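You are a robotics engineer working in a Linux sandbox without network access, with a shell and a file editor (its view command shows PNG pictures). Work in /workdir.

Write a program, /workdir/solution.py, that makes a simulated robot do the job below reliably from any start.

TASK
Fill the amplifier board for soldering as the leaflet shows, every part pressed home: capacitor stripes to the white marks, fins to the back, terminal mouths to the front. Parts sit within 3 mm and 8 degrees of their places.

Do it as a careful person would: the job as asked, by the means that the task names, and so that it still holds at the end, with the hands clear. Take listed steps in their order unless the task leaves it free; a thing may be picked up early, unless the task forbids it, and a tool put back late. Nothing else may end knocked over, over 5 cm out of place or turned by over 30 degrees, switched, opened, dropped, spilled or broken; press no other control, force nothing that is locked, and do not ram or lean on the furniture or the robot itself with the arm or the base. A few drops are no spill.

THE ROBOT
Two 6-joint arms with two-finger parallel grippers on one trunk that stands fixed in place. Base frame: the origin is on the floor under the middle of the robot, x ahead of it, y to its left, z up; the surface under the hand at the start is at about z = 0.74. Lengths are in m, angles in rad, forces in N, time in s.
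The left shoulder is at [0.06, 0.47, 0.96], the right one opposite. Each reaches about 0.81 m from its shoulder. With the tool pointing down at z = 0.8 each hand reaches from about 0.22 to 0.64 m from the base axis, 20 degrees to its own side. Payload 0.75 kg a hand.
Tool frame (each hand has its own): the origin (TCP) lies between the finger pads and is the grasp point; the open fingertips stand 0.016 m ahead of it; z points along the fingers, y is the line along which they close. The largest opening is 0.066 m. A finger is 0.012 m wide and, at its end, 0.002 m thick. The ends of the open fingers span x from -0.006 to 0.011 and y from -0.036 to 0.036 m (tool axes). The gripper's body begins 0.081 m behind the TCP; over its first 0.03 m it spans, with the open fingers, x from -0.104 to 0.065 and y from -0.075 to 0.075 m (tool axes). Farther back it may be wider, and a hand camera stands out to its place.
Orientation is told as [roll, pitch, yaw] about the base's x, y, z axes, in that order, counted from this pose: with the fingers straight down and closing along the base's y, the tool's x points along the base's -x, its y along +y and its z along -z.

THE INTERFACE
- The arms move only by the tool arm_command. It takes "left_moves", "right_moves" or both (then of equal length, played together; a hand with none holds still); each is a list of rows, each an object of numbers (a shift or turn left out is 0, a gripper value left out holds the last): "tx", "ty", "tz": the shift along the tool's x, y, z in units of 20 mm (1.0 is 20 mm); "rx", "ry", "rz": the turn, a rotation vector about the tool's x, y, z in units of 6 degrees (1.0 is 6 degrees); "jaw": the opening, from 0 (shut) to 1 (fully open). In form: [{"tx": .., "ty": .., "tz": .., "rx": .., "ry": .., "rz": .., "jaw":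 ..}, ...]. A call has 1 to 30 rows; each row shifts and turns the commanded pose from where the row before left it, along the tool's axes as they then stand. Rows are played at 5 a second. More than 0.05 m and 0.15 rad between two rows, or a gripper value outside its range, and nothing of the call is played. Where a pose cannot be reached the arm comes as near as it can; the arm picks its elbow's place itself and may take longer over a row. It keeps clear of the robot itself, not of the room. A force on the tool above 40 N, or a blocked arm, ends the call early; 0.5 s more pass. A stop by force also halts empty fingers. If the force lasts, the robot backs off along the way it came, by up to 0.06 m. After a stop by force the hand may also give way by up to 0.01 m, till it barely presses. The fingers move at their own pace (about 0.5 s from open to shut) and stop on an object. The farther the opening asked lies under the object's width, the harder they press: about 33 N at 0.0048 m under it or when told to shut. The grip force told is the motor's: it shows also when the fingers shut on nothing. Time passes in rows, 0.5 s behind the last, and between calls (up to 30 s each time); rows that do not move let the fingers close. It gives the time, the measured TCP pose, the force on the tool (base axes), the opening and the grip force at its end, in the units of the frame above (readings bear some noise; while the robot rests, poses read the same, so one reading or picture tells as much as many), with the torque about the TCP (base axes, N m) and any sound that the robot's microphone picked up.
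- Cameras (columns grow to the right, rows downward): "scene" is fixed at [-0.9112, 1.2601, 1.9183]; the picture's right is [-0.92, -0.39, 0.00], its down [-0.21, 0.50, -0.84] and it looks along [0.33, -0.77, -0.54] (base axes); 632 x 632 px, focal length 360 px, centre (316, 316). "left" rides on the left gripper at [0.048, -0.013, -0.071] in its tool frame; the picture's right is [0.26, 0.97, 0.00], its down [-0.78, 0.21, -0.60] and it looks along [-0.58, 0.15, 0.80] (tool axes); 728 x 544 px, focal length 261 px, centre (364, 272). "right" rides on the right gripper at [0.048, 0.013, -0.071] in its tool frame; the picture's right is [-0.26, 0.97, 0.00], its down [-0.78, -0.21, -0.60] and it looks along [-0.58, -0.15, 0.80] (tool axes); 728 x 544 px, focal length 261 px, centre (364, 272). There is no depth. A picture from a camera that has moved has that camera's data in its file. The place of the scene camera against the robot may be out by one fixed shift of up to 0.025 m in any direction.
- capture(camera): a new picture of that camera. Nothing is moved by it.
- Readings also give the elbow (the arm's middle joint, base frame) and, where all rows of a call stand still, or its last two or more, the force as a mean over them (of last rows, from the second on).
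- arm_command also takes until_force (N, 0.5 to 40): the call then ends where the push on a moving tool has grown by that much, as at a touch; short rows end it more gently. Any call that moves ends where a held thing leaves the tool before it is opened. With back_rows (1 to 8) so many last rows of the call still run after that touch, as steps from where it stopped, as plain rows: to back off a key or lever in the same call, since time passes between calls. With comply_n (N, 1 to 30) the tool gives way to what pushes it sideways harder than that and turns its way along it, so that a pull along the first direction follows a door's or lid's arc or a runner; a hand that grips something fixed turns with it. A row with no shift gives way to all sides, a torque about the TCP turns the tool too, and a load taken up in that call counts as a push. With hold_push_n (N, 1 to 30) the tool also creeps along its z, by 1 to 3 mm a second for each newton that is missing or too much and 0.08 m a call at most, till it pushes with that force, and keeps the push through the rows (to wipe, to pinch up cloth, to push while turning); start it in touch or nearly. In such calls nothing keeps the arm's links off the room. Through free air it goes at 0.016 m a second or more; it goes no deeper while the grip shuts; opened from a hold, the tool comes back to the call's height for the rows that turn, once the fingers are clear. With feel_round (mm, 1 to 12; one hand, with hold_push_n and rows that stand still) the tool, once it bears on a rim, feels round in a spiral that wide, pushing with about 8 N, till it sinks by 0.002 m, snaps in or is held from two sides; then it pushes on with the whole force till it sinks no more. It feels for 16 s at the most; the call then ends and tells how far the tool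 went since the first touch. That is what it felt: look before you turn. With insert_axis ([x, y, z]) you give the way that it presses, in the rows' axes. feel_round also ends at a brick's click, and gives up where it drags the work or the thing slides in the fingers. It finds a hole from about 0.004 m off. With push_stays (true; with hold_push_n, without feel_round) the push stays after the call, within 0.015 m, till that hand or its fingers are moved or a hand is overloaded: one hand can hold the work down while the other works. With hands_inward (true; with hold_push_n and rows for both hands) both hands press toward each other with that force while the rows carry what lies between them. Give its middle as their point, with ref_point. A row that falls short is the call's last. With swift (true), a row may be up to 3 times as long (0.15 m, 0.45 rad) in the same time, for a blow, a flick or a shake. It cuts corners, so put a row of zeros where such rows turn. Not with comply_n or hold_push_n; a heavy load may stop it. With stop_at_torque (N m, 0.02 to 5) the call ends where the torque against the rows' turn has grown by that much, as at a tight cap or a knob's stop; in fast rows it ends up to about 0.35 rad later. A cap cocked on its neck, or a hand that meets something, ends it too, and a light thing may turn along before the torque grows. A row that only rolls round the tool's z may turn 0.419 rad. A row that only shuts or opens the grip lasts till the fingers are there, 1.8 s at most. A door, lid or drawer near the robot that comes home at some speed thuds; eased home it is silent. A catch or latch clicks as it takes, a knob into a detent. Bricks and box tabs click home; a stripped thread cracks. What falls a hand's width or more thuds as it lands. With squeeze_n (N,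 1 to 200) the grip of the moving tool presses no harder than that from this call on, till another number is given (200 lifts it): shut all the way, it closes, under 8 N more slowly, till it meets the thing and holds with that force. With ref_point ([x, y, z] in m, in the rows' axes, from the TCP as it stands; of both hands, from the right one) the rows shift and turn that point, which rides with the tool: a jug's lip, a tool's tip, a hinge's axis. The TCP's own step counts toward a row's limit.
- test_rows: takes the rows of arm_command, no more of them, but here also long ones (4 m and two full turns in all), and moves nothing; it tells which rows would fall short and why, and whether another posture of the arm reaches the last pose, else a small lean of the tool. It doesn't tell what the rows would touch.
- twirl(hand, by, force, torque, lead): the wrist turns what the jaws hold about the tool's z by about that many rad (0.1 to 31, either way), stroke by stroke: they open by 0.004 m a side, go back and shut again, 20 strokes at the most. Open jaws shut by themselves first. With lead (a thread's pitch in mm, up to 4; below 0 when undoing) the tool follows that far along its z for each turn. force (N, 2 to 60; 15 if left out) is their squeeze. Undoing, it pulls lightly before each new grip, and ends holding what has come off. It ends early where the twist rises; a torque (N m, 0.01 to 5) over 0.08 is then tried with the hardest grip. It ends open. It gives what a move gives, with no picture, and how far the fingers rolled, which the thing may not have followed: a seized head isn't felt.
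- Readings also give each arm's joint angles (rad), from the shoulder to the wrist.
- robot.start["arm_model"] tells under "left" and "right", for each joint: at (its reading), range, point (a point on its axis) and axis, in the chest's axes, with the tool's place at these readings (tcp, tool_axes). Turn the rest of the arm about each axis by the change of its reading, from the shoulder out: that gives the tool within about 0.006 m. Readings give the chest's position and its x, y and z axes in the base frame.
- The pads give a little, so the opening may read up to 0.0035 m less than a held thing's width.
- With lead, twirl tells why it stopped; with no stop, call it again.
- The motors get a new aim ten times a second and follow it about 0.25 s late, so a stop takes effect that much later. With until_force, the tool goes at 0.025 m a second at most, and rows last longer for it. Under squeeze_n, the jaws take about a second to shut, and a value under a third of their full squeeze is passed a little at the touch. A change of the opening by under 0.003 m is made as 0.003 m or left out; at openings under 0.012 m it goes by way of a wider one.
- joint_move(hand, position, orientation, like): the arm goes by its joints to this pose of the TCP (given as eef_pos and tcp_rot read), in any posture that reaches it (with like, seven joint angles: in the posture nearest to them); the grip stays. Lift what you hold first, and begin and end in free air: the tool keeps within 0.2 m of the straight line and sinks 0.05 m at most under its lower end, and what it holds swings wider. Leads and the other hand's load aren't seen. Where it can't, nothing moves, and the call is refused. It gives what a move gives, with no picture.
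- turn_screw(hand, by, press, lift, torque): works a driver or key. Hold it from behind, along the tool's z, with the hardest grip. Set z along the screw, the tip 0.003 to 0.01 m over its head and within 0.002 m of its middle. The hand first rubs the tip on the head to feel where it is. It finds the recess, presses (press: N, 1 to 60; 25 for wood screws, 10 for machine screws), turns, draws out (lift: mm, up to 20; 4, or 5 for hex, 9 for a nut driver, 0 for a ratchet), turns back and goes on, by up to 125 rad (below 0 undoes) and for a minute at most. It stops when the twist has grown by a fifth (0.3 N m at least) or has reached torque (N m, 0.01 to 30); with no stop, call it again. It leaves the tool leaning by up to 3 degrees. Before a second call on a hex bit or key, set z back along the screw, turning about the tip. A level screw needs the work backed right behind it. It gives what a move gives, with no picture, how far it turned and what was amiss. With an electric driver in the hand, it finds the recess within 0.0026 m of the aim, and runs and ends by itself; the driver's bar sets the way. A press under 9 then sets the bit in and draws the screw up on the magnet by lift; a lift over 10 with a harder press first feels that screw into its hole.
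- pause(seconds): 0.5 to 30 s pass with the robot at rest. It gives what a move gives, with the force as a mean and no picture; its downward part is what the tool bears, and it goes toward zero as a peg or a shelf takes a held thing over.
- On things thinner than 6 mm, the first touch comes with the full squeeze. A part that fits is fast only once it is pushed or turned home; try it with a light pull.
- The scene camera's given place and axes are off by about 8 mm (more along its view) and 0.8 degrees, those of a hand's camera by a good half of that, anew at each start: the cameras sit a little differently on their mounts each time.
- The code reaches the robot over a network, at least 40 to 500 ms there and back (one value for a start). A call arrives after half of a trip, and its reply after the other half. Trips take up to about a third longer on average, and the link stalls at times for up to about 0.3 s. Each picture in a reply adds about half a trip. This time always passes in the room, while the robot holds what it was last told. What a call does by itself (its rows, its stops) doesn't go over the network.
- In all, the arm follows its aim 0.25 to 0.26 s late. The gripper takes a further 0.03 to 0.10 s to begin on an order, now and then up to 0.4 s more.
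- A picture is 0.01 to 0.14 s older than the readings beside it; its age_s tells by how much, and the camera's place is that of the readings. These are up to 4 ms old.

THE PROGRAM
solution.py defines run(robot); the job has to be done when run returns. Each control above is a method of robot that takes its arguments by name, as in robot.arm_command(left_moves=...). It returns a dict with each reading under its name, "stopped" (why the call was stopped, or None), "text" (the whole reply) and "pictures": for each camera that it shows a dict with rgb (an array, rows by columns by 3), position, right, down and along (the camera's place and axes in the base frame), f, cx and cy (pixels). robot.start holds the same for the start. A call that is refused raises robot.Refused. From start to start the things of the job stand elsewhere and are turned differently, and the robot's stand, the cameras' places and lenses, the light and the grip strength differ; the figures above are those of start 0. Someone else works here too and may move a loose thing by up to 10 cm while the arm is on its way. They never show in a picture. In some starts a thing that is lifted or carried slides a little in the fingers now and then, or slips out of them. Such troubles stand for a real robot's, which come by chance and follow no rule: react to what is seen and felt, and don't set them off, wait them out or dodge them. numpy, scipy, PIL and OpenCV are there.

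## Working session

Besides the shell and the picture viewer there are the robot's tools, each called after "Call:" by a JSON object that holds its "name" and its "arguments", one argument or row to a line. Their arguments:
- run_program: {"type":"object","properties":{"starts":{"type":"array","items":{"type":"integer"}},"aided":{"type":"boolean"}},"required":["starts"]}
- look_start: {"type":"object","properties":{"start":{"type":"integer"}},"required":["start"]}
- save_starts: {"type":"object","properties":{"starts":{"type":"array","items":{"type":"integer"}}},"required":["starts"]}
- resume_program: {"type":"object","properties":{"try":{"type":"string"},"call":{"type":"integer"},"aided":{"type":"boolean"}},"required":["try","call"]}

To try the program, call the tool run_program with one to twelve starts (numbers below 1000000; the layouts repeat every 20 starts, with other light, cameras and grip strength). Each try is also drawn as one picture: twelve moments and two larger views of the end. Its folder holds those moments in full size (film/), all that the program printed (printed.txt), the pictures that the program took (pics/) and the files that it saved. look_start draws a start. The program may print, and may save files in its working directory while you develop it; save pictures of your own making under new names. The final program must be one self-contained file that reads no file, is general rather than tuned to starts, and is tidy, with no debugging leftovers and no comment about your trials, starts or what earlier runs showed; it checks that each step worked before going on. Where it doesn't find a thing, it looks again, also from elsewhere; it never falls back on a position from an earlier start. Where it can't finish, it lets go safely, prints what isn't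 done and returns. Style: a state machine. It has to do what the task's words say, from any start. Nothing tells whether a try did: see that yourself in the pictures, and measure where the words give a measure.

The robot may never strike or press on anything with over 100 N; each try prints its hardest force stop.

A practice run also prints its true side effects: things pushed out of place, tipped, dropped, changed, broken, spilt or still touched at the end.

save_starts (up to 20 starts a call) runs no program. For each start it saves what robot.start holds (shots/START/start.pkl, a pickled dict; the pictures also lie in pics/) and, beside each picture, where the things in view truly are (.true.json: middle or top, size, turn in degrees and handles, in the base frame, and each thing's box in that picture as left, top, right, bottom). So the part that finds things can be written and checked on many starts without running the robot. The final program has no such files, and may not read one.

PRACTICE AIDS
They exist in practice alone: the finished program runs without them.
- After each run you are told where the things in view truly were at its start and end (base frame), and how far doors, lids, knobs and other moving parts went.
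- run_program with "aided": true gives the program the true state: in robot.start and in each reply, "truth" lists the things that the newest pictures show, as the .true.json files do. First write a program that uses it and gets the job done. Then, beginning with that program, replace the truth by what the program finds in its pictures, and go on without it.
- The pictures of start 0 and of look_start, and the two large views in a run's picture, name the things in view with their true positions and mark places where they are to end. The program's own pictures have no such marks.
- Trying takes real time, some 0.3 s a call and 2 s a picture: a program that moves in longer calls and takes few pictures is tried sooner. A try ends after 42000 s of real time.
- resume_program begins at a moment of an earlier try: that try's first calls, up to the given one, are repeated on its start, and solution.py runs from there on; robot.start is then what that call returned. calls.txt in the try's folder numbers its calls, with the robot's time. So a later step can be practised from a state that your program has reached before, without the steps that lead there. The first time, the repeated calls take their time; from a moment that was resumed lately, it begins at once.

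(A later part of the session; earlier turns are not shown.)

```bash
cd /workdir/dev; cat src/00_head* src/10_geom* src/20_edges*
```

```text
"""Fill the amplifier board as the leaflet shows."""
from enum import Enum, auto
from functools import lru_cache, partial

import cv2
import numpy as np
from scipy import ndimage
from scipy.optimize import linear_sum_assignment
from scipy.spatial import ConvexHull
from scipy.spatial.transform import Rotation

# ---------------------------------------------------------------- geometry

MM = 0.001
DEG = np.pi / 180
EX, EY, EZ = np.eye(3)


def rot(vector):
    return cv2.Rodrigues(np.asarray(vector, float))[0]


def rotvec(matrix):
    return Rotation.from_matrix(matrix).as_rotvec()


def pose(place=(0, 0, 0), axes=None):
    result = np.eye(4)
    result[:3, 3] = place
    if axes is not None:
        result[:3, :3] = axes
    return result


def inv(frame):
    return pose(-frame[:3, :3].T @ frame[:3, 3], frame[:3, :3].T)


def apply(frame, points):
    return np.asarray(points, float) @ frame[:3, :3].T + frame[:3, 3]


def nudged(frame, step):
    """The frame shifted by step[:3] and turned about its origin by step[3:], in the parent's axes."""
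    return pose(frame[:3, 3] + step[:3], rot(step[3:]) @ frame[:3, :3])


def raised(frame, height):
    return pose(frame[:3, 3] + height * EZ, frame[:3, :3])


def difference(frame, other):
    """The step that nudges other into frame."""
    return np.r_[frame[:3, 3] - other[:3, 3], rotvec(frame[:3, :3] @ other[:3, :3].T)]


def spread(shift, turn):
    """A covariance for a pose from the standard deviations of its shift and turn."""
    return np.diag(np.r_[np.ones(3) * shift, np.ones(3) * turn] ** 2)


def unit(vector):
    return vector / np.maximum(np.linalg.norm(vector, axis=-1, keepdims=True), 1e-12)


# ---------------------------------------------------------------- fitting shapes to pictures

STEP, LINE, ANY = 0, 1, 2      # an edge that is brighter inside, a thin bright line, any change of colour


class View:
    """A picture with the pose of its camera and a mask of the pixels that may be used."""

    def __init__(self, picture, camera):
        self.rgb = picture["rgb"].astype(np.float32)
        self.f = picture["f"]
        self.centre = np.array([picture["cx"], picture["cy"]]) - 0.5
        self.camera = camera
        self.free = np.ones(self.rgb.shape[:2], bool)
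        self.fits = []

    def project(self, points):
        local = apply(inv(self.camera), points)
        depth = np.maximum(local[..., 2:], 1e-4)
        return self.centre + self.f * local[..., :2] / depth, local[..., 2]

    def usable(self, points, margin=3):
        pixels, depth = self.project(points)
        height, width = self.free.shape
        inside = (depth > 0.01) & (pixels > margin).all(-1) & (pixels < (width - 1 - margin, height - 1 - margin)).all(-1)
        index = np.rint(pixels * inside[..., None]).astype(int)
        return inside & self.free[index[..., 1], index[..., 0]]

    def colours(self, pixels):
        grid = pixels.astype(np.float32).reshape(len(pixels), -1, 2)
        return cv2.remap(self.rgb, grid, None, cv2.INTER_LINEAR, borderMode=cv2.BORDER_REPLICATE).reshape(pixels.shape[:-1] + (3,))


def edge_points(points, along, inward, kind, mix=(1, 1, 1)):
    """Rows of: point, direction, inner side, colour mix that shows the edge, kind."""
    rows = np.empty((len(points), 13))
    rows[:, 0:3], rows[:, 3:6], rows[:, 6:9], rows[:, 9:12], rows[:, 12] = points, along, inward, unit(np.array(mix, float)), kind
    return rows


def segment(start, end, inward, kind, mix=(1, 1, 1), pitch=1.5 * MM):
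    start, end = np.array(start, float), np.array(end, float)
    count = max(1, int(round(np.linalg.norm(end - start) / pitch)) - 1)
    share = (np.arange(count) + 1) / (count + 1)
    return edge_points(start + share[:, None] * (end - start), unit(end - start), inward, kind, mix)


def arc(centre, radius, kind, mix=(1, 1, 1), span=(0, 2 * np.pi), pitch=1.5 * MM):
    count = max(4, int(radius * (span[1] - span[0]) / pitch))
    angle = span[0] + (np.arange(count) + 0.5) / count * (span[1] - span[0])
    outward = np.c_[np.cos(angle), np.sin(angle), np.zeros(count)]
    return edge_points(centre + radius * outward, np.cross(EZ, outward), -outward, kind, mix)


def rectangle(centre, size, kind, mix=(1, 1, 1), pitch=1.5 * MM):
    a, b = EX * size[0] / 2, EY * size[1] / 2
    return np.vstack([segment(centre + p - q, centre + p + q, -unit(p), kind, mix, pitch)
                      for p, q in ((a, b), (-a, b), (b, a), (-b, a))])


def carried(frame, edges):
    result = edges.copy()
    result[:, 0:3] = apply(frame, edges[:, 0:3])
    result[:, 3:6] = edges[:, 3:6] @ frame[:3, :3].T
    result[:, 6:9] = edges[:, 6:9] @ frame[:3, :3].T
    return result


class Box:
    """An upright box between two corners."""

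    def __init__(self, low, high):
        self.low, self.high = np.minimum(low, high) * MM, np.maximum(low, high) * MM
        self.height = self.high[2]

    def distance(self, points):
        beyond = np.maximum(self.low - points, points - self.high)
        return np.linalg.norm(np.maximum(beyond, 0), axis=1) + np.minimum(beyond.max(1), 0)

    def hides(self, eye, points, grow):
        ray = points - eye
        ray = np.where(np.abs(ray) < 1e-9, 1e-9, ray)
        a, b = (self.low - grow - eye) / ray, (self.high + grow - eye) / ray
        near, far = np.minimum(a, b).max(1), np.maximum(a, b).min(1)
        return (near < far) & (near < 1) & (far > 0)

    def edges(self, eye, kind=ANY, mix=(1, 1, 1), creases=True, pitch=1.5 * MM):
        rows, corner = [np.empty((0, 13))], (self.low, self.high)
        for along in range(3):
            i, j = (along + 1) % 3, (along + 2) % 3
            for si, sj in ((0, 0), (0, 1), (1, 0), (1, 1)):
                start = self.low.copy()
                start[i], start[j] = corner[si][i], corner[sj][j]
                end = start.copy()
                end[along] = self.high[along]
                facing = int((eye[i] > start[i]) == si) + int((eye[j] > start[j]) == sj)
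                inward = np.eye(3)[i] * (1 - 2 * si) + np.eye(3)[j] * (1 - 2 * sj)
                if facing == 1:
                    rows.append(segment(start, end, inward, kind, mix, pitch))
                elif facing == 2 and creases:
                    rows.append(segment(start, end, np.eye(3)[i] * (1 - 2 * si) - np.eye(3)[j] * (1 - 2 * sj), ANY, pitch=pitch))
        return np.vstack(rows)


class Rod:
    """An upright cylinder."""

    def __init__(self, radius, bottom, top, x=0.0, y=0.0):
        self.radius, self.bottom, self.top, self.axis = radius * MM, bottom * MM, top * MM, np.array([x, y, 0.0]) * MM
        self.height = self.top

    def distance(self, points):
        beyond = np.c_[np.hypot(*(points - self.axis)[:, :2].T) - self.radius, np.maximum(self.bottom - points[:, 2], points[:, 2] - self.top)]
        return np.linalg.norm(np.maximum(beyond, 0), axis=1) + np.minimum(beyond.max(1), 0)

    def hides(self, eye, points, grow):
        ray, start = points - eye, eye - self.axis
        a, b = (ray[:, :2] ** 2).sum(1) + 1e-12, ray[:, :2] @ start[:2]
        root = b * b - a * (start[:2] @ start[:2] - max(self.radius + grow, 0) ** 2)
        half = np.sqrt(np.maximum(root, 0))
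        rise = np.where(np.abs(ray[:, 2]) < 1e-9, 1e-9, ray[:, 2])
        p, q = (self.bottom - grow - eye[2]) / rise, (self.top + grow - eye[2]) / rise
        near, far = np.maximum((-b - half) / a, np.minimum(p, q)), np.minimum((half - b) / a, np.maximum(p, q))
        return (root > 0) & (near < far) & (near < 1) & (far > 0)

    def edges(self, eye, kind=ANY, mix=(1, 1, 1), creases=True, pitch=1.5 * MM):
        toward = eye - self.axis
        facing = np.arctan2(toward[1], toward[0])
        half = np.arccos(min(1.0, self.radius / np.linalg.norm(toward[:2])))
        near, far = (facing - half, facing + half), (facing + half, facing - half + 2 * np.pi)
        rows = []
        for side in near:
            outward = np.array([np.cos(side), np.sin(side), 0])
            foot = self.axis + self.radius * outward
            rows.append(segment(foot + self.bottom * EZ, foot + self.top * EZ, -outward, kind, mix, pitch))
        for height, up in ((self.top, 1), (self.bottom, -1)):
            centre = self.axis + height * EZ
            if (eye[2] - height) * up > 0:
                rows.append(arc(centre, self.radius, kind, mix, far, pitch))
                if creases:
                    rows.append(arc(centre, self.radius, ANY, span=near, pitch=pitch))
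            else:
                rim = arc(centre, self.radius, kind, mix, near, pitch)
                rim[:, 6:9] = -up * EZ
                rows.append(rim)
        return np.vstack(rows)


class Roll:
    """A cylinder that lies along y at some height."""

    def __init__(self, radius, start, end, height):
        self.rod, self.frame = Rod(radius, start, end), pose(height * MM * EZ, rot(-EX * np.pi / 2))
        self.back, self.height = inv(self.frame), (height + radius) * MM

    def distance(self, points):
        return self.rod.distance(apply(self.back, points))

    def hides(self, eye, points, grow):
        return self.rod.hides(apply(self.back, eye), apply(self.back, points), grow)

    def edges(self, eye, **style):
        return carried(self.frame, self.rod.edges(apply(self.back, eye), **style))


def unhidden(eye, points, bodies, grow):
    """Which points the eye sees past the bodies, which are pairs of a pose and a list of solids."""
    seen = np.ones(len(points), bool)
    for frame, solids in bodies:
        back = inv(frame)
        local_eye, local = apply(back, eye), apply(back, points)
        for solid in solids:
            seen &= ~solid.hides(local_eye, local, grow)
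    return seen


class Profiles:
    """How strongly the picture shows each edge point's kind of edge, along the normal through that point."""
    FINE = 0.5      # pixels from one sample to the next

    def __init__(self, view, edges, pivot, reach, thin=2.5):
        pixels, depth = view.project(edges[:, 0:3])
        tangent = unit(view.project(edges[:, 0:3] + 1e-4 * edges[:, 3:6])[0] - pixels)
        normal = np.c_[-tangent[:, 1], tangent[:, 0]]
        inner = view.project(edges[:, 0:3] + 1e-4 * edges[:, 6:9])[0] - pixels
        normal *= np.where((inner * normal).sum(1) < 0, -1, 1)[:, None]
        cell = np.c_[np.floor(pixels / thin), np.abs(normal[:, 0]) > 0.7]
        self.index = keep = np.sort(np.unique(cell, axis=0, return_index=True)[1])
        edges, pixels, depth, tangent, normal = edges[keep], pixels[keep], depth[keep], tangent[keep], normal[keep]
        self.edges, self.pixels, self.normal = edges, pixels, normal

        slope = np.c_[normal, -(normal * (pixels - view.centre)).sum(1) / view.f] * (view.f / depth)[:, None]
        slope = slope @ view.camera[:3, :3].T
        self.jacobian = np.c_[slope, np.cross(edges[:, 0:3] - pivot, slope)]

        self.half = int(reach / self.FINE)
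        offsets = np.arange(-self.half - 8, self.half + 9) * self.FINE
        line = pixels[:, None] + offsets[None, :, None] * normal[:, None]
        colour = sum(view.colours(line + side * tangent[:, None]) for side in (-1, 0, 1)) / 3
        gain = 130 / (40 + ndimage.maximum_filter1d(ndimage.uniform_filter1d(colour.max(2), 5, axis=1), 13, axis=1))
        mixed = (colour * edges[:, None, 9:12]).sum(2)
        step = 2 * ndimage.gaussian_filter1d(mixed, 1.6, axis=1, order=1)
        ridge = -5 * ndimage.gaussian_filter1d(mixed, 1.8, axis=1, order=2)
        change = 2 * np.linalg.norm(ndimage.gaussian_filter1d(colour, 1.6, axis=1, order=1), axis=2)
        kind = edges[:, 12:13]
        self.raw = np.where(kind == STEP, step, np.where(kind == LINE, ridge, change))[:, 8:-8]
        level = np.maximum(self.raw, 0) * np.minimum(gain[:, 8:-8], 1.5)
        self.strength = level ** 2 / (level ** 2 + 6.0 ** 2)
        middle = self.raw[:, 1:-1]
        self.peak = np.pad((middle > self.raw[:, :-2]) & (middle >= self.raw[:, 2:]), ((0, 0), (1, 1)))
        self.peak &= self.raw > 0.45 * ndimage.maximum_filter1d(self.raw, 9, axis=1)

    def score(self, steps, blur):
        """For each step of the shape, how well its edges then lie on edges of the picture."""
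        peaks = self.strength * self.peak
        field = np.minimum(ndimage.gaussian_filter1d(peaks, blur / self.FINE, axis=1, mode="constant") * 2.5 * blur / self.FINE, 1)
        field = np.pad(field - field.mean(1, keepdims=True), ((0, 0), (1, 1))).astype(np.float32)
        index = np.rint((self.jacobian / self.FINE).astype(np.float32) @ steps.T.astype(np.float32)).astype(np.int32)
        return np.take_along_axis(field, np.clip(index + self.half + 1, 0, 2 * self.half + 2), axis=1).sum(0)

    def match(self, step, width):
        """The offset of the edge that each point belongs to, and its weight."""
        expected = self.jacobian @ step
        offsets = np.arange(-self.half, self.half + 1) * self.FINE
        merit = self.strength * self.peak / (1 + ((offsets - expected[:, None]) / width) ** 2) ** 2
        best = np.clip(merit.argmax(1), 1, 2 * self.half - 1)
        rows = np.arange(len(best))
        a, b, c = (self.raw[rows, best + k] for k in (-1, 0, 1))
        found = offsets[best] + self.FINE * np.clip(0.5 * (a - c) / np.minimum(a - 2 * b + c, -1e-6), -0.5, 0.5)
        return found, self.strength[rows, best] * self.peak[rows, best] / (1 + ((found - expected) / width) ** 2) ** 2


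class Fit:
    """A pose fitted to pictures, its covariance, the number of edge points in view, and the share of them that agree."""
    CHANCE = 0.3

    def __init__(self, frame, covariance, count=0, agreement=0.0):
        self.frame, self.covariance, self.count, self.agreement = frame, covariance, count, agreement
        self.evidence = count * (agreement - self.CHANCE)


def fit_pose(views, outline, prior, covariance, noise=0.6, start=None):
    """Fit a shape's pose. outline(view, frame) gives the edge points that the view would show of it."""
    random = np.random.default_rng(0)
    information = np.linalg.inv(covariance)
    frame = prior if start is None else start
    for stage, reach in enumerate((None, 7, 4, 3)):
        sets = [(view, outline(view, frame)) for view in views]
        sets = [(view, edges) for view, edges in sets if len(edges) > 3]
        if not sets:
            return Fit(prior, covariance)
        step, scatter = np.zeros(6), np.linalg.cholesky(covariance)
        if stage == 0:
            reach = max(np.percentile(np.linalg.norm(Profiles(view, edges[::5], frame[:3, 3], 1).jacobian @ scatter, axis=1), 70)
                        for view, edges in sets) * 3
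            reach = float(np.clip(reach, 5, 45))
        profiles = [Profiles(view, edges, frame[:3, 3], reach, 2.5 if stage else 4.0) for view, edges in sets]
        offset = difference(frame, prior)
        if stage == 0:
            step = search(profiles, scatter, information, offset, reach, random)
        for width in ((2.5, 1.5, 1.0, 1.0), (1.5, 1.0, 0.8), (1.0, 0.7, 0.7), (0.7, 0.7))[stage]:
            normal, pull, weights = information.copy(), -information @ offset, []
            for each in profiles:
                found, weight = each.match(step, width)
                normal += each.jacobian.T @ (each.jacobian * weight[:, None]) / noise ** 2
                pull += each.jacobian.T @ (found * weight) / noise ** 2
                weights.append(weight)
            step = np.linalg.solve(normal, pull)
        frame = nudged(frame, step)
        weights = np.concatenate(weights)
        result = Fit(frame, np.linalg.inv(normal), len(weights), weights.mean())
    return result


def search(profiles, scatter, information, offset, reach, random):
    """The best of many random steps, drawn ever closer around the best ones so far."""
    steps = np.vstack([np.zeros(6), random.standard_normal((1500, 6)) @ scatter.T])
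    blur = reach / 7
    while True:
        merit = sum(each.score(steps, max(blur, 1.0)) for each in profiles)
        merit -= np.einsum("ij,jk,ik->i", steps + offset, information, steps + offset) * 0.5
        best = steps[np.argsort(-merit)[:25]]
        if blur < 0.8:
            return best[0]
        blur *= 0.65
        shape = np.linalg.cholesky(0.3 * np.cov(best.T) + scatter @ scatter.T * (0.5 * blur / reach) ** 2)
        steps = np.vstack([best, np.repeat(best, 30, axis=0) + random.standard_normal((750, 6)) @ shape.T])
```

```bash
cd /workdir/dev; cat src/30_things* src/40_arm*
```

```text
# ---------------------------------------------------------------- the things of the job (sizes in mm)

BENCH = 0.74
WHITE, DARK = (1, 0.3, 1), (-1, -1, -1)
GREEN, BLUE, PINK = range(3)
FINE = 0.8 * MM
PIN_LENGTH = 7 * MM
HALF_TURN = pose(axes=rot(np.pi * EZ))


def mm(*values):
    return np.array(values, float) * MM


def skin(corners, pitch):
    """Points spread over the hull of some corners."""
    points = []
    for a, b, c in corners[ConvexHull(corners).simplices]:
        count = int(np.ceil(2 * np.linalg.norm([a - b, b - c, c - a], axis=1).max() / pitch))
        points += [a + (b - a) * i / count + (c - a) * j / count for i in range(count + 1) for j in range(count + 1 - i)]
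    points = np.vstack([corners, points])
    return points[np.unique(np.floor(points / pitch), axis=0, return_index=True)[1]]


def corners_of(low, high):
    return np.array([(x, y, z) for x in (low[0], high[0]) for y in (low[1], high[1]) for z in (low[2], high[2])]) * MM


def patch(centre, u, v, mix):
    """The rim of a rectangle with the half sides u and v."""
    return np.vstack([segment(centre + p - q, centre + p + q, -unit(p), STEP, mix, FINE) for p, q in ((u, v), (-u, v), (v, u), (-v, u))])


class Kind:
    """A kind of part. Its frame lies at its seat, between the pins, with the axes that it has on the finished board.

    marks are pairs of a surface's normal and edges on that surface; a polar part fits only one way round.
    feet are the points that touch first; from there it has depth to go. top is where the fingertips press it home.
    holds tell how the fingers may close on it: the hand's heading in degrees, the middle, the width, a cost, and the push it bears.
    leeway is how far beside its seat it may land; landings are the aims of one try after another, across and along the closing line.
    """

    def __init__(self, name, pins, solids, marks=(), polar=True, holds=None, top=0.0, looks=None, firmness=26):
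        self.name, self.pins, self.solids, self.marks, self.polar = name, mm(*pins), solids, marks, polar
        self.looks = looks or solids
        self.wires = [Rod(0.68, -6.3, 0.8, y=y) for y in pins]
        body = solids[0]
        self.round = isinstance(body, Rod)
        self.height = max(solid.height for solid in solids)
        if holds is None and self.round:
            holds = [(heading, (0, 0), 2 * body.radius / MM, 0, firmness) for heading in range(0, 180, 10)]
        elif holds is None:
            depth, width = (body.high - body.low)[:2] / MM
            holds = [(0, (0, 0), width, 3, firmness), (90, (0, 0), depth, 0, firmness)]
        self.holds = holds
        if pins:
            self.feet, self.depth, self.leeway = np.outer(self.pins, EY) - PIN_LENGTH * EZ, PIN_LENGTH, mm(0.7, 0.7)
            self.landings = mm((0, 0), (0, 0), (1, 0), (-1, 0), (0, 1), (0, -1))
        else:
            self.feet, self.depth, self.leeway = mm((0, 15, 0), (0, -15, 0)), 3.5 * MM, mm(1.2, 0.6)
            self.landings = mm((0.8, 0), (-0.8, 0), (1.3, 0), (-1.3, 0), (0.4, 0), (-0.4, 0))
        rim = np.vstack([solid.edges(10 * np.array(eye))[:, 0:3] for solid in solids for eye in ((1, 1, 1), (-1, -1, -1))])
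        self.skin = skin(np.vstack([rim] + [self.feet]), 4 * MM)
        low = self.skin[(self.skin[:, 2] > 0) & (self.skin[:, 2] < 15 * MM)]
        self.core = 0.7 * low + 0.3 * low.mean(0)
        self.top = mm(top, 0, 0) + self.height * EZ

    def outline(self, eye):
        """The edges that an eye in the part's frame sees."""
        rows = [solid.edges(eye, pitch=FINE, creases=not (self.round and self.polar)) for solid in self.looks]
        rows += [sides[np.abs(sides[:, 5]) > 0.5] for sides in (wire.edges(eye, pitch=FINE) for wire in self.wires)]
        rows += [edges for normal, edges in self.marks if unit(eye - edges[0, 0:3]) @ normal > 0.33]
        rows = np.vstack(rows)
        return rows[unhidden(eye, rows[:, 0:3], [(np.eye(4), self.looks)], -0.4 * MM)]


def capacitor(name, pitch, radius, height, lid):
    top, stripe, bright = mm(0, 0, height + 0.05), 33 * DEG, (1, 1, 0.5)
    marks = [(EZ, arc(top, lid * MM, STEP, bright, (np.pi / 2 + 0.7, 2.5 * np.pi - 0.7), FINE))]
    for side in (-1, 1):
        outward = np.array([side * np.sin(stripe), np.cos(stripe), 0])
        inward, spoke = side * np.cross(EZ, outward), unit(np.array([1.0, side, 0])) * 0.87 * lid * MM
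        marks += [(EZ, segment(top + outward * lid * MM, top + outward * (radius - 0.6) * MM, inward, STEP, bright, FINE)),
                  (outward, segment((outward * radius + 2 * EZ) * MM, (outward * radius + (height - 1) * EZ) * MM, inward, STEP, bright, FINE)),
                  (EZ, segment(top - spoke, top + spoke, np.cross(EZ, spoke), LINE, DARK, FINE))]
    return Kind(name, (pitch / 2, -pitch / 2), [Rod(radius - 0.1, 0.4, height - 0.0005 * height ** 2)], marks)


def block(depth, width, height):
    return Box((-depth / 2, -width / 2, 0), (depth / 2, width / 2, height))


def winding(radius, bottom, top):
    """The marks where a coil's copper meets its dark flanges."""
    marks = []
    for angle in np.arange(0, 360, 15) * DEG:
        for height, inward in ((bottom, EZ), (top, -EZ)):
            edges = arc(height * MM * EZ, radius * MM, STEP, (1, 0.2, -0.6), (angle - 7.5 * DEG, angle + 7.5 * DEG), FINE)
            edges[:, 6:9] = inward
            marks.append((rot(angle * EZ) @ EX, edges))
    return marks


FUSE = Kind("fuse", (), [Roll(4.95, 9.6, 18.8, 5), Roll(4.95, -18.8, -9.6, 5), Roll(4.75, -9.6, 9.6, 5)], polar=False, holds=[(90, (0, 0), 9.5, 0, 22)])
TERMINAL = Kind("terminal block", (5, -5), [block(12.7, 19.5, 18.7)],
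                [(EZ, arc(mm(0, y, 19.8), 2.75 * MM, STEP, (1, 0.7, 0), pitch=FINE)) for y in (5, -5)]
                + [(-EX, patch(mm(-6.35, y, 6), mm(0, 3.2, 0), mm(0, 0, 3.6), (0, -0.3, -1))) for y in (5, -5)])
RELAY = Kind("relay", (11, -4, -11), [block(12.5, 28.6, 25)], [(EZ, patch(mm(0, 11.4, 25.15), mm(5, 0, 0), mm(0, 1.5, 0), DARK))])
RECTIFIER = Kind("rectifier", (12.5, 2.5, -5, -12.5), [Box((-2.8, -15, 0), (2.8, 11, 20.9)), Box((-2.8, 11, 0), (2.8, 15, 17))],
                 holds=[(90, (0, 0), 5.6, 0, 26), (0, (0, 0), 30, 25, 26)])
COIL = Kind("coil", (6, -6), [Rod(8.85, 0, 21.1)], winding(8.85, 3.7, 17.9), polar=False, firmness=18)
RESISTOR = Kind("resistor", (4.5, -4.5), [block(9.85, 13.85, 26)], polar=False,
                holds=[(0, (0, 0), 13.85, 3, 26), (90, (0, 0), 9.85, 0, 26)] + [(side * 35.5, (0, 0), 16.95, 75, 14) for side in (-1, 1)])
SLIM = capacitor("slim capacitor", 5.5, 6.5, 24, 4.25)
MEDIUM = capacitor("medium capacitor", 7.5, 9, 32.1, 5.9)
BIG = capacitor("big capacitor", 10, 15, 42.1, 9.95)
PACKAGE = Box((-2.5, -7.65, 0), (2.3, 7.65, 21.7))
TRANSISTOR = Kind("transistor", (5.5, 0, -5.5), [Box((2.3, -11.9, 0), (13.6, 11.9, 31.85)), PACKAGE],
                  [(-EX, carried(pose(mm(-3.7, 0, 16), rot(-np.pi / 2 * EY)), arc(np.zeros(3), 2.8 * MM, STEP, pitch=FINE)))], top=6,
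                  holds=[(0, (4.5, 0), 23.8, 3, 26), (90, (5.55, 0), 16.1, 0, 26)] + [(side * 41, (6.6, -side), 25.3, 15, 22) for side in (-1, 1)],
                  looks=[PACKAGE, Box((2.3, -11.9, 0), (4.8, 11.9, 31.85))] + [Box((4.8, y - 0.85, 0), (13.6, y + 0.85, 31.85)) for y in np.linspace(-11.1, 11.1, 5)])
PINNED = (TERMINAL, RELAY, RECTIFIER, COIL, RESISTOR, SLIM, MEDIUM, TRANSISTOR, BIG)

# The leaflet's steps, each with its places on the amplifier board.
LEAFLET = (
    ((FUSE, -43, 113), (FUSE, -43, 62)),
    ((TERMINAL, -43, -82), (TERMINAL, -43, -117)),
    ((RELAY, 43, -112), (RECTIFIER, 0, 110)),
    ((COIL, 0, -108), (COIL, -43, -47)),
    ((RESISTOR, 0, -3), (RESISTOR, 0, 28), (RESISTOR, 0, -34), (RESISTOR, 0, -65)),
    ((SLIM, 0, 62), (SLIM, -43, -15)),
    ((MEDIUM, 43, 23), (MEDIUM, -43, 18)),
    ((TRANSISTOR, 41, -20), (TRANSISTOR, 41, -64)),
    ((BIG, 43, 66), (BIG, 43, 113)),
)
FUSE_SEAT = mm(0, 0.25, 4.5)     # where a fuse lies in its clips, from the middle of their print


def print_of(kind, centre):
    """The white print and the holes of one place."""
    boxes = {FUSE: (17.7, 45.7), TERMINAL: (15.6, 22.5), RELAY: (15.7, 31.6), RECTIFIER: (8.6, 32.5), RESISTOR: (12.6, 16.6)}
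    rings = {COIL: 10.75, SLIM: 8.25, MEDIUM: 10.75, BIG: 16.75}
    halved = kind.round and kind.polar
    if kind in boxes:
        rows = [rectangle(centre, mm(*boxes[kind]), LINE, WHITE)]
    elif halved:
        radius = rings[kind] * MM
        rows = [arc(centre, radius, LINE, WHITE, (np.pi + 0.1, 2 * np.pi - 0.1)), arc(centre, radius + 0.4 * MM, STEP, WHITE, (0, np.pi))]
        rows += [segment(centre + side * radius * EX, centre + side * mm(2.5, 0, 0), EY, STEP, WHITE) for side in (-1, 1)]
    elif kind.round:
        rows = [arc(centre, rings[kind] * MM, LINE, WHITE)]
    else:
        rows = [rectangle(centre + mm(9.05, 0, 0), mm(10.2, 27.5), STEP, WHITE), segment(centre + mm(-4.3, -13.3, 0), centre + mm(-4.3, 13.3, 0), EX, LINE, WHITE)]
        rows += [segment(centre + mm(-4.3, y, 0), centre + mm(3.9, y, 0), EY, LINE, WHITE) for y in (-13.3, 13.3)]
    for y in kind.pins:
        rows.append(arc(centre + y * EY, 0.9 * MM, STEP, DARK))
        if y < 0 or not halved:
            rows.append(arc(centre + y * EY, 2.4 * MM, STEP, WHITE, pitch=2.5 * MM))
    return np.vstack(rows)


class Board:
    """The amplifier board in its holder; the frame lies on its top, on the middle row."""
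    LEVEL = BENCH + 51.8 * MM
    PATCHES = ((GREEN, (-90, -165), (90, 165), -1), (GREEN, (-65, -140), (65, 140), 1))
    solids = [Box((-64, -140, -6), (66, 140, -0.6))] + [Box((-42, side * 134, -40), (44, side * 162, 4)) for side in (-1, 1)]
    solids += [Box((-50.5, y + side * 9.8, 0), (-35.5, y + side * 21.5, 14.5)) for kind, _, y in LEAFLET[0] for side in (-1, 1)]
    edges = np.vstack([print_of(kind, mm(x, y, 0)) for step in LEAFLET for kind, x, y in step]
                      + [segment(mm(65.8, -138, 0), mm(65.8, 138, 0), -EX, STEP, (0, 1, -1), 4 * MM)])

    @classmethod
    def outline(cls, eye):
        return cls.edges


class Tray:
    """The blue job board with its slotted strips and the fuses' cradles; the frame lies on the middle of its top."""
    LEVEL = BENCH + 12 * MM
    SIZE = mm(309, 798.6)
    ROWS, SLOT, TOP = (-75, 0, 75), (185, 375), 12.5
    CRADLES, CRADLE_SEAT = ((-105, 45), (-105, -45)), 6.4
    LEDGE = -156.2      # a transistor lands there with its pins past the front edge, and can stand on its heat sink
    FRONT = -155.0      # where the pins touch that edge
    PATCHES = ((BLUE, (-185, -430), (185, 430), -0.5), (BLUE, (-155, -400), (155, 400), 0.3), (PINK, (-155, -400), (155, 400), -1),
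               *((PINK, (x - 15, side * 280 - 95), (x + 15, side * 280 + 95), 3) for x in ROWS for side in (-1, 1)))
    strips = [Box((x - 15, side * 185, 0), (x + 15, side * 375, 12.5)) for x in ROWS for side in (-1, 1)]
    posts = [Box((x + a * 5.5, y + b * 11.4, 0), (x + a * 10, y + b * 18.6, 11)) for x, y in CRADLES for a in (-1, 1) for b in (-1, 1)]
    solids = strips + posts + [Box((-155, -400, -12), (155, 400, -0.6))]
    surroundings = [Box((-400, -900, -60), (400, 900, -12)), Box((200, -260, -12), (400, 260, 330))]       # the bench and the leaflet
    edges = np.vstack([rectangle(np.zeros(3), SIZE, STEP, (-1, 0, 1), 5 * MM), rectangle(np.zeros(3), SIZE - 12.4 * MM, LINE, (1, 1, 0), 5 * MM)]
                      + [segment(mm(x + a * 1.42, side * 186, 12.5), mm(x + a * 1.42, side * 374, 12.5), a * EX, STEP, (1, 0.5, 0.5), 3 * MM)
                         for x in ROWS for side in (-1, 1) for a in (-1, 1)])

    @classmethod
    def outline(cls, eye):
        return np.vstack([cls.edges] + [strip.edges(eye, STEP, (1, 0, -0.7), pitch=2.5 * MM) for strip in cls.strips])


class Hand:
    """The gripper in its tool frame. A finger's y counts outward from half the opening."""
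    OPENING, PAD, TIP = 66 * MM, mm(2.5, 0, 12), mm(5.5, 0, 17)
    FINGER = np.array([(-1.5, 0, 15.5), (6.5, 0.3, 17), (-1.5, 2, 15.5), (6.5, 2.2, 17), (-23.5, 6, -45), (-26, 7, -54), (-22, 7.5, -59), (17.6, 7.8, -59),
                       (25.2, 7.2, -52), (23.8, 6.4, -44.5), (16.6, 27.7, -58.4), (21.9, 21.1, -41.1), (25.2, 25.6, -44.9), (16.9, 21, -29),
                       (-16.9, 21, -29), (-24, 26, -50)]) * MM
    LINES = (((-1.35, -0.11, 14.8), (-23.3, 6.04, -45.3), (1, 0, -0.3)), ((7.6, 1.0, 16.8), (16.9, 21.0, -29.0), (-1, -0.5, -0.3)))
    FINGER_SKIN = np.vstack([FINGER[:4], skin(FINGER, 4 * MM)])
    BODY = np.vstack([skin(corners_of(*box), 10 * MM) for box in (((-25, -77, -110), (25, 77, -74)), ((-105, -29, -146), (30, 29, -98)),
                                                                  ((-30, -30, -215), (32, 30, -146)))])
    CAMERA = skin(corners_of((-9, -9, -19), (9, 9, 0)), 4 * MM)

    @classmethod
    def points(cls, mount, *gaps):
        """Points on the surface of the whole hand, with the fingers at each of these openings."""
        fingers = [(cls.FINGER_SKIN + gap / 2 * EY) * (1, side, 1) for gap in gaps for side in (-1, 1)]
        return np.vstack(fingers + [cls.BODY, apply(mount, cls.CAMERA)])

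    @classmethod
    def fingers(cls, gap):
        return [(cls.FINGER + gap / 2 * EY) * (1, side, 1) for side in (-1, 1)]

    @classmethod
    def outline(cls, gap):
        return np.vstack([segment((mm(*start) + gap / 2 * EY) * (1, side, 1), (mm(*end) + gap / 2 * EY) * (1, side, 1),
                                  np.multiply(inward, (1, side, 1)), STEP, DARK, MM) for start, end, inward in cls.LINES for side in (-1, 1)])


# ---------------------------------------------------------------- arms

JOINTS = [0, 1, 3, 4, 5, 6]     # the readings hold one joint that the arm hasn't
DOWN = np.diag([-1.0, 1.0, -1.0])


def cross_matrix(vector):
    return np.array([[0, -vector[2], vector[1]], [vector[2], 0, -vector[0]], [-vector[1], vector[0], 0]])


def lever(offset):
    """Turns the step of a frame into the step of a frame that is fixed to it at this offset."""
    result = np.eye(6)
    result[:3, 3:] = -cross_matrix(offset)
    return result


def both(axes):
    return np.kron(np.eye(2), axes)


class Chain:
    """An arm's joints as its model tells them."""

    def __init__(self, model, chest):
        self.zero, self.range = np.array(model["at"])[JOINTS], np.array(model["range"])[JOINTS]
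        self.points, self.axes = np.array(model["point"])[JOINTS] + chest, unit(np.array(model["axis"])[JOINTS])
        self.tool = pose(model["tcp"] + chest, Rotation.from_matrix(np.array(model["tool_axes"]).T).as_matrix())

    def forward(self, joints):
        """The tool's pose and its Jacobian."""
        turn, shift, axes, points = np.eye(3), np.zeros(3), np.empty((6, 3)), np.empty((6, 3))
        for i in range(6):
            axes[i], points[i] = turn @ self.axes[i], turn @ self.points[i] + shift
            turn = turn @ rot(self.axes[i] * (joints[i] - self.zero[i]))
            shift = points[i] - turn @ self.points[i]
        tool = pose(shift, turn) @ self.tool
        return tool, np.vstack([np.cross(axes, tool[:3, 3] - points).T, axes.T])

    def posture(self, tool):
        """The joints for a pose, with the elbow up and the wrist bent down; None where it is out of reach."""
        shoulder, elbow, wrist = self.points[[1, 2, 4]]
        upper, fore, hand = (np.linalg.norm(link) for link in (elbow - shoulder, wrist - elbow, self.tool[:3, 3] - wrist))
        reach = apply(tool, -hand * EZ) - shoulder
        cosine = (reach @ reach - upper ** 2 - fore ** 2) / (2 * upper * fore)
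        if abs(cosine) > 0.999:
            return None
        ahead, bend = np.cross(self.axes[1], EZ), np.arccos(cosine)
        first, second = (np.arctan2(link @ ahead, link[2]) for link in (elbow - shoulder, wrist - elbow))
        slope = np.arctan2(np.hypot(*reach[:2]), reach[2]) - np.arctan2(fore * np.sin(bend), upper + fore * cosine)
        mirror = np.sign(self.axes[0, 2])
        arm = self.zero[:3] + (mirror * np.arctan2(np.cross(ahead, reach)[2], ahead @ reach), slope - first, bend - second + first)
        rest = self.forward(np.r_[arm, 0, 0, 0])[0][:3, :3].T @ tool[:3, :3]
        return np.r_[arm, Rotation.from_matrix(rest).as_euler("ZYZ") * (mirror, 1, mirror)]

    def inverse(self, tool, joints):
        """The joints for a pose, found from joints nearby; None where it is out of reach."""
        joints = np.array(joints, float)
        for _ in range(40):
            reached, jacobian = self.forward(joints)
            error = difference(tool, reached)
            if np.abs(error).max() < 1e-6:
                return joints
            step = np.linalg.solve(jacobian.T @ jacobian + 1e-7 * np.eye(6), jacobian.T @ error)
            joints += step * min(1, 0.3 / np.abs(step).max())
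        return None


class Sighting:
    """What a picture told of a thing's pose in the camera's frame, as a step about the eye.

    predict() gives that pose as the calibration has it, and how the calibration's state moves it.
    """

    def __init__(self, predict, noise, frame, information, pull=0.0):
        self.predict, self.noise, self.frame, self.information, self.pull = predict, noise, frame, information, pull

    def linearised(self):
        predicted, slope = self.predict()
        return slope, self.pull + self.information @ difference(self.frame @ inv(predicted), np.eye(4))


class Calibration:
    """A Kalman filter for what the readings don't tell.

    For each arm: the joints' offsets, their sag, the step of its base and that of its camera; then the steps of the tray and the board.
    """
    OFFSET, SAG, BASE, MOUNT, SIZE = slice(0, 6), slice(6, 9), slice(9, 15), slice(15, 21), 21
    TRAY, BOARD = slice(42, 48), slice(48, 54)

    def __init__(self):
        arm = np.r_[[0.035] * 6, [0.012] * 3, [6 * MM] * 3, [0.01] * 3, [6 * MM] * 3, [0.55 * DEG] * 3]
        fixture = np.r_[40 * MM, 40 * MM, 0.3 * MM, 0.002, 0.002, 6 * DEG]
        self.prior = np.diag(np.r_[arm, arm, fixture, fixture] ** 2)
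        heights = [self.TRAY.start + 2, self.BOARD.start + 2]
        self.prior[np.ix_(heights, heights)] += (8 * MM) ** 2
        self.state, self.covariance = np.zeros(54), self.prior.copy()
        self.first_sightings = []       # kept and solved anew as a whole, until the calibration is settled

    def expected(self, slope, noise):
        return slope @ self.covariance @ slope.T + noise

    def doubt(self, first, deviations):
        index = first + np.arange(len(deviations))
        self.covariance[index, index] += np.square(deviations)

    def update(self, slope, noise, information, pull):
        gain = self.covariance @ slope.T @ np.linalg.inv(np.eye(6) + information @ self.expected(slope, noise))
        self.state = self.state + gain @ pull
        covariance = self.covariance - gain @ information @ slope @ self.covariance
        self.covariance = (covariance + covariance.T) / 2

    def learn(self, sighting):
        if self.first_sightings is None:
            slope, pull = sighting.linearised()
            self.update(slope, sighting.noise, sighting.information, pull)
        else:
            self.first_sightings.append(sighting)
            self.solve()

    def solve(self):
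        for _ in range(3):
            point, terms = self.state, [(sighting, *sighting.linearised()) for sighting in self.first_sightings]
            self.state, self.covariance = np.zeros(len(point)), self.prior
            for sighting, slope, pull in terms:
                self.update(slope, 4 * sighting.noise, sighting.information, pull + sighting.information @ slope @ (point - self.state))

    def settle(self):
        """From now on follow the sightings one by one, measuring from the tray where it is."""
        self.first_sightings = None
        self.update(np.eye(len(self.state))[self.TRAY], spread(0.1 * MM, 2e-4), 1e12 * np.eye(6), np.zeros(6))


class Arm:
    """One arm: its readings, where its tool truly is, and moves that allow for the play in its joints."""
    PLAY = np.array([5.5, 15.0, 4.0, 3.0, 2.5, 4.0]) * 1e-3       # half the dead band of each joint
    DROOP = np.array([0.0, -14.0, 8.0, 0.0, -6.0, 0.0]) * 1e-3    # aim minus reading in the middle of that band
    STIFFNESS = np.array([78.0, 230.0, 200.0, 52.0, 80.0, 10.0])     # N m per rad

    def __init__(self, robot, name, calibration):
        self.robot, self.name, self.calibration = robot, name, calibration
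        self.side = 1 if name == "left" else -1
        self.first = 0 if name == "left" else Calibration.SIZE
        start = robot.start
        self.chain = Chain(start["arm_model"][name], np.array(start["chest position"]))
        self.shoulder = self.chain.points[1]
        self.sounds = ""
        self.read(start)
        self.told_mount = inv(self.told) @ camera_pose(start["pictures"][name])
        self.aim, self.last_look = self.joints.copy(), self.joints.copy()
        self.lead = np.array([self.DROOP - self.PLAY, self.DROOP + self.PLAY])     # aim minus reading on the way down and up

    def read(self, reply):
        self.joints = np.array(reply[self.name + "_joint angles"])[JOINTS]
        self.refine(pose(reply[self.name + "_eef_pos"], Rotation.from_euler("xyz", reply[self.name + "_tcp_rot"]).as_matrix() @ DOWN))
        self.gap = reply[self.name + "_finger_gap"]
        self.force = np.array(reply.get(self.name + "_mean force", reply[self.name + "_ft_force"]))
        self.listen(reply)

    def listen(self, reply):
        self.sounds += str(reply.get("heard", ""))

    def snapped(self):
        return "snap" in self.sounds

    def refine(self, told):
        """Take the joints from a told pose of the tool, which is given more finely than they are."""
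        exact = self.chain.inverse(told, self.joints)
        if exact is not None and np.abs(exact - self.joints).max() < 0.04:
            self.joints = exact
        self.told = told

    # where things truly are

    def part(self, piece):
        return self.calibration.state[self.first:self.first + Calibration.SIZE][piece]

    def base(self):
        return nudged(pose(self.shoulder), self.part(Calibration.BASE)) @ pose(-self.shoulder)

    def sag(self, joints):
        """How each joint's sag moves it; it grows with the reach beyond that joint."""
        result = np.zeros((6, 3))
        result[[1, 2, 4], [0, 1, 2]] = self.chain.forward(joints)[1][2, [1, 2, 4]] / 0.5 + (1.0, 0.7, 0.1)
        return result

    def bend(self, joints):
        return self.part(Calibration.OFFSET) + self.sag(joints) @ self.part(Calibration.SAG)

    def tool_at(self, joints):
        return self.base() @ self.chain.forward(joints + self.bend(joints))[0]

    def joints_for(self, tool, near):
        true = self.chain.inverse(inv(self.base()) @ tool, near + self.bend(near))
        return None if true is None else true - self.bend(true)

    def posture(self, tool, spare=None):
        """The joints for a true pose. With a spare for the shoulder, only such as leave room for corrections."""
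        true = self.chain.posture(inv(self.base()) @ tool)
        if true is None:
            return None
        joints = true - self.bend(true)
        room = ((0, 0, 0.28, 0, 1.9, 0), (0, 0, 0, 0, 0, 0)) if spare is None else ((0.1, 0.1, 0.5, 0.1, 2.1, 0.1), (-0.1, -spare, -0.3, -0.1, -0.1, -0.1))
        low, high = self.chain.range.T + room
        return joints if (joints > low).all() and (joints < high).all() and (spare is None or true[2] > 0.6) else None

    @property
    def tool(self):
        return self.tool_at(self.joints)

    frame = tool

    @property
    def mount(self):
        return nudged(self.told_mount, self.part(Calibration.MOUNT))

    def camera_at(self, joints):
        """The camera's pose, and how the calibration's state moves it."""
        tool, jacobian = self.chain.forward(joints + self.bend(joints))
        base, mount = self.base(), self.mount
        camera = base @ tool @ mount
        turning = both(base[:3, :3]) @ lever(tool[:3, :3] @ mount[:3, 3]) @ jacobian
        slope = np.zeros((6, len(self.calibration.state)))
        slope[:, self.first:self.first + Calibration.SIZE] = np.c_[
            turning, turning @ self.sag(joints), lever(camera[:3, 3] - apply(base, self.shoulder)), both((base @ tool)[:3, :3])]
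        return camera, slope

    def seen_from_camera(self):
        """The tool's pose in the camera's frame, and how the calibration's state moves it."""
        slope = np.zeros((6, len(self.calibration.state)))
        slope[:, self.first:self.first + Calibration.SIZE][:, Calibration.MOUNT] = -both(self.mount[:3, :3].T)
        return inv(self.mount), slope

    # moving

    def play(self, aims, opening=None, still=0):
        """Send the joints' aims as rows. Returns whether they were played to the end."""
        last, rows = self.chain.forward(self.aim)[0], []
        for aim in aims:
            new = self.chain.forward(aim)[0]
            step = difference(new, last)
            count = int(np.ceil(max(np.linalg.norm(step[:3]) / 0.049, np.linalg.norm(step[3:]) / 0.147, 1e-9)))
            for _ in range(count):
                local = both(last[:3, :3].T) @ step / count
                rows.append(dict(zip(("tx", "ty", "tz", "rx", "ry", "rz"), map(float, np.r_[local[:3] / 0.02, local[3:] / (6 * DEG)]))))
                last = nudged(last, step / count)
            self.aim = aim
        rows += [{"tx": 0.0} for _ in range(still)]
        if opening is not None:
            rows[0]["jaw"] = float(np.clip(opening / Hand.OPENING, 0, 1))
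        for first in range(0, len(rows), 30):
            reply = self.robot.arm_command(**{self.name + "_moves": rows[first:first + 30]})
            self.read(reply)
            if reply["stopped"] or "out of reach" in reply["text"]:
                self.aim = self.joints.copy()
                return False
        return True

    def follow(self, path, opening=None, still=0, learn=True):
        """Go through a list of joint readings, each joint's aim leading by its play."""
        lead, anchor, way, aims = np.clip(self.aim - self.joints, *self.lead), self.joints, np.zeros(6), []
        for joints in path:
            moved = np.abs(joints - anchor) > 0.0006
            way = np.where(moved, np.sign(joints - anchor), way)
            anchor = np.where(moved, joints, anchor)
            lead = np.where(way > 0, self.lead[1], np.where(way < 0, self.lead[0], lead))
            aims.append(joints + lead)
        played = self.play(aims, opening, still)
        if learn and played:
            miss = np.clip(path[-1] - self.joints, -0.012, 0.012) * np.abs(way)
            self.lead += miss * np.array([np.where(way < 0, 0.4, 0.15), np.where(way > 0, 0.4, 0.15)])
            middle, half = self.lead.mean(0), np.clip((self.lead[1] - self.lead[0]) / 2, 0.3 * self.PLAY, 1.7 * self.PLAY)
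            self.lead = np.array([middle - half, middle + half])
        return played

    def press(self, shift, force, point, rows=1):
        """Aim at the tool's pose moved by a shift, and beyond it by what the joints give under a force at a point."""
        tool, jacobian = self.chain.forward(self.joints + self.bend(self.joints))
        jacobian = lever(point - self.tool[:3, 3]) @ jacobian
        motion = np.linalg.solve(jacobian.T @ jacobian + np.diag([0, 1, 1, 0, 0, 0]) * 1e-3, jacobian[:3].T @ shift)
        torque = jacobian[:3].T @ force
        way = np.clip((motion + torque / self.STIFFNESS) / (2 * self.PLAY), -1, 1)
        way[1] = np.sign(torque[1])
        aim = self.joints + motion + self.lead.mean(0) + way * (self.lead[1] - self.lead[0]) / 2 + torque / self.STIFFNESS
        aim = np.clip(aim, self.chain.range[:, 0] + 0.01, self.chain.range[:, 1] - 0.01)
        return self.play([self.aim + (aim - self.aim) * (i + 1) / rows for i in range(rows)])

    def line(self, goal, stride=0.02):
        """The joints along the straight line to a pose of the tool; None where it leaves the arm's reach."""
        start, joints, path = self.tool, self.joints, []
        step = difference(goal, start)
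        count = int(np.ceil(max(np.linalg.norm(step[:3]) / stride, np.linalg.norm(step[3:]) / 0.1, 1e-9)))
        for i in range(1, count + 1):
            joints = self.joints_for(nudged(start, step * i / count), joints)
            if joints is None:
                return None
            path.append(joints)
        return path

    def creep(self, goal, point):
        """The joints that bring a point of the tool to its place in a pose nearby.

        Where the shoulder would have to rise only a little it stays: its wide play would make the tool jump.
        """
        tool, weights = self.tool, np.array([1, 1, 0.3, 0.15, 0.15, 0.15])
        jacobian = weights[:, None] * (lever(tool[:3, :3] @ point) @ self.chain.forward(self.joints + self.bend(self.joints))[1])
        error = weights * difference(goal @ pose(point), tool @ pose(point))
        motion = np.linalg.lstsq(jacobian, error, rcond=1e-3)[0]
        if -0.008 < motion[1] < 0:
            motion = np.linalg.lstsq(jacobian * (1, 0, 1, 1, 1, 1), error, rcond=1e-3)[0]
        return self.joints + motion

    def sweep(self, start, goal):
        """The joints along the straight line in their own space."""
        step = difference(self.tool_at(goal), self.tool_at(start))
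        count = int(np.ceil(max(np.linalg.norm(step[:3]) / 0.035, np.abs(goal - start).max() / 0.12, np.linalg.norm(step[3:]) / 0.12, 1e-9)))
        return [start + (goal - start) * i / count for i in range(1, count + 1)]


def camera_pose(picture):
    return pose(picture["position"], Rotation.from_matrix(np.array([picture["right"], picture["down"], picture["along"]]).T).as_matrix())
```

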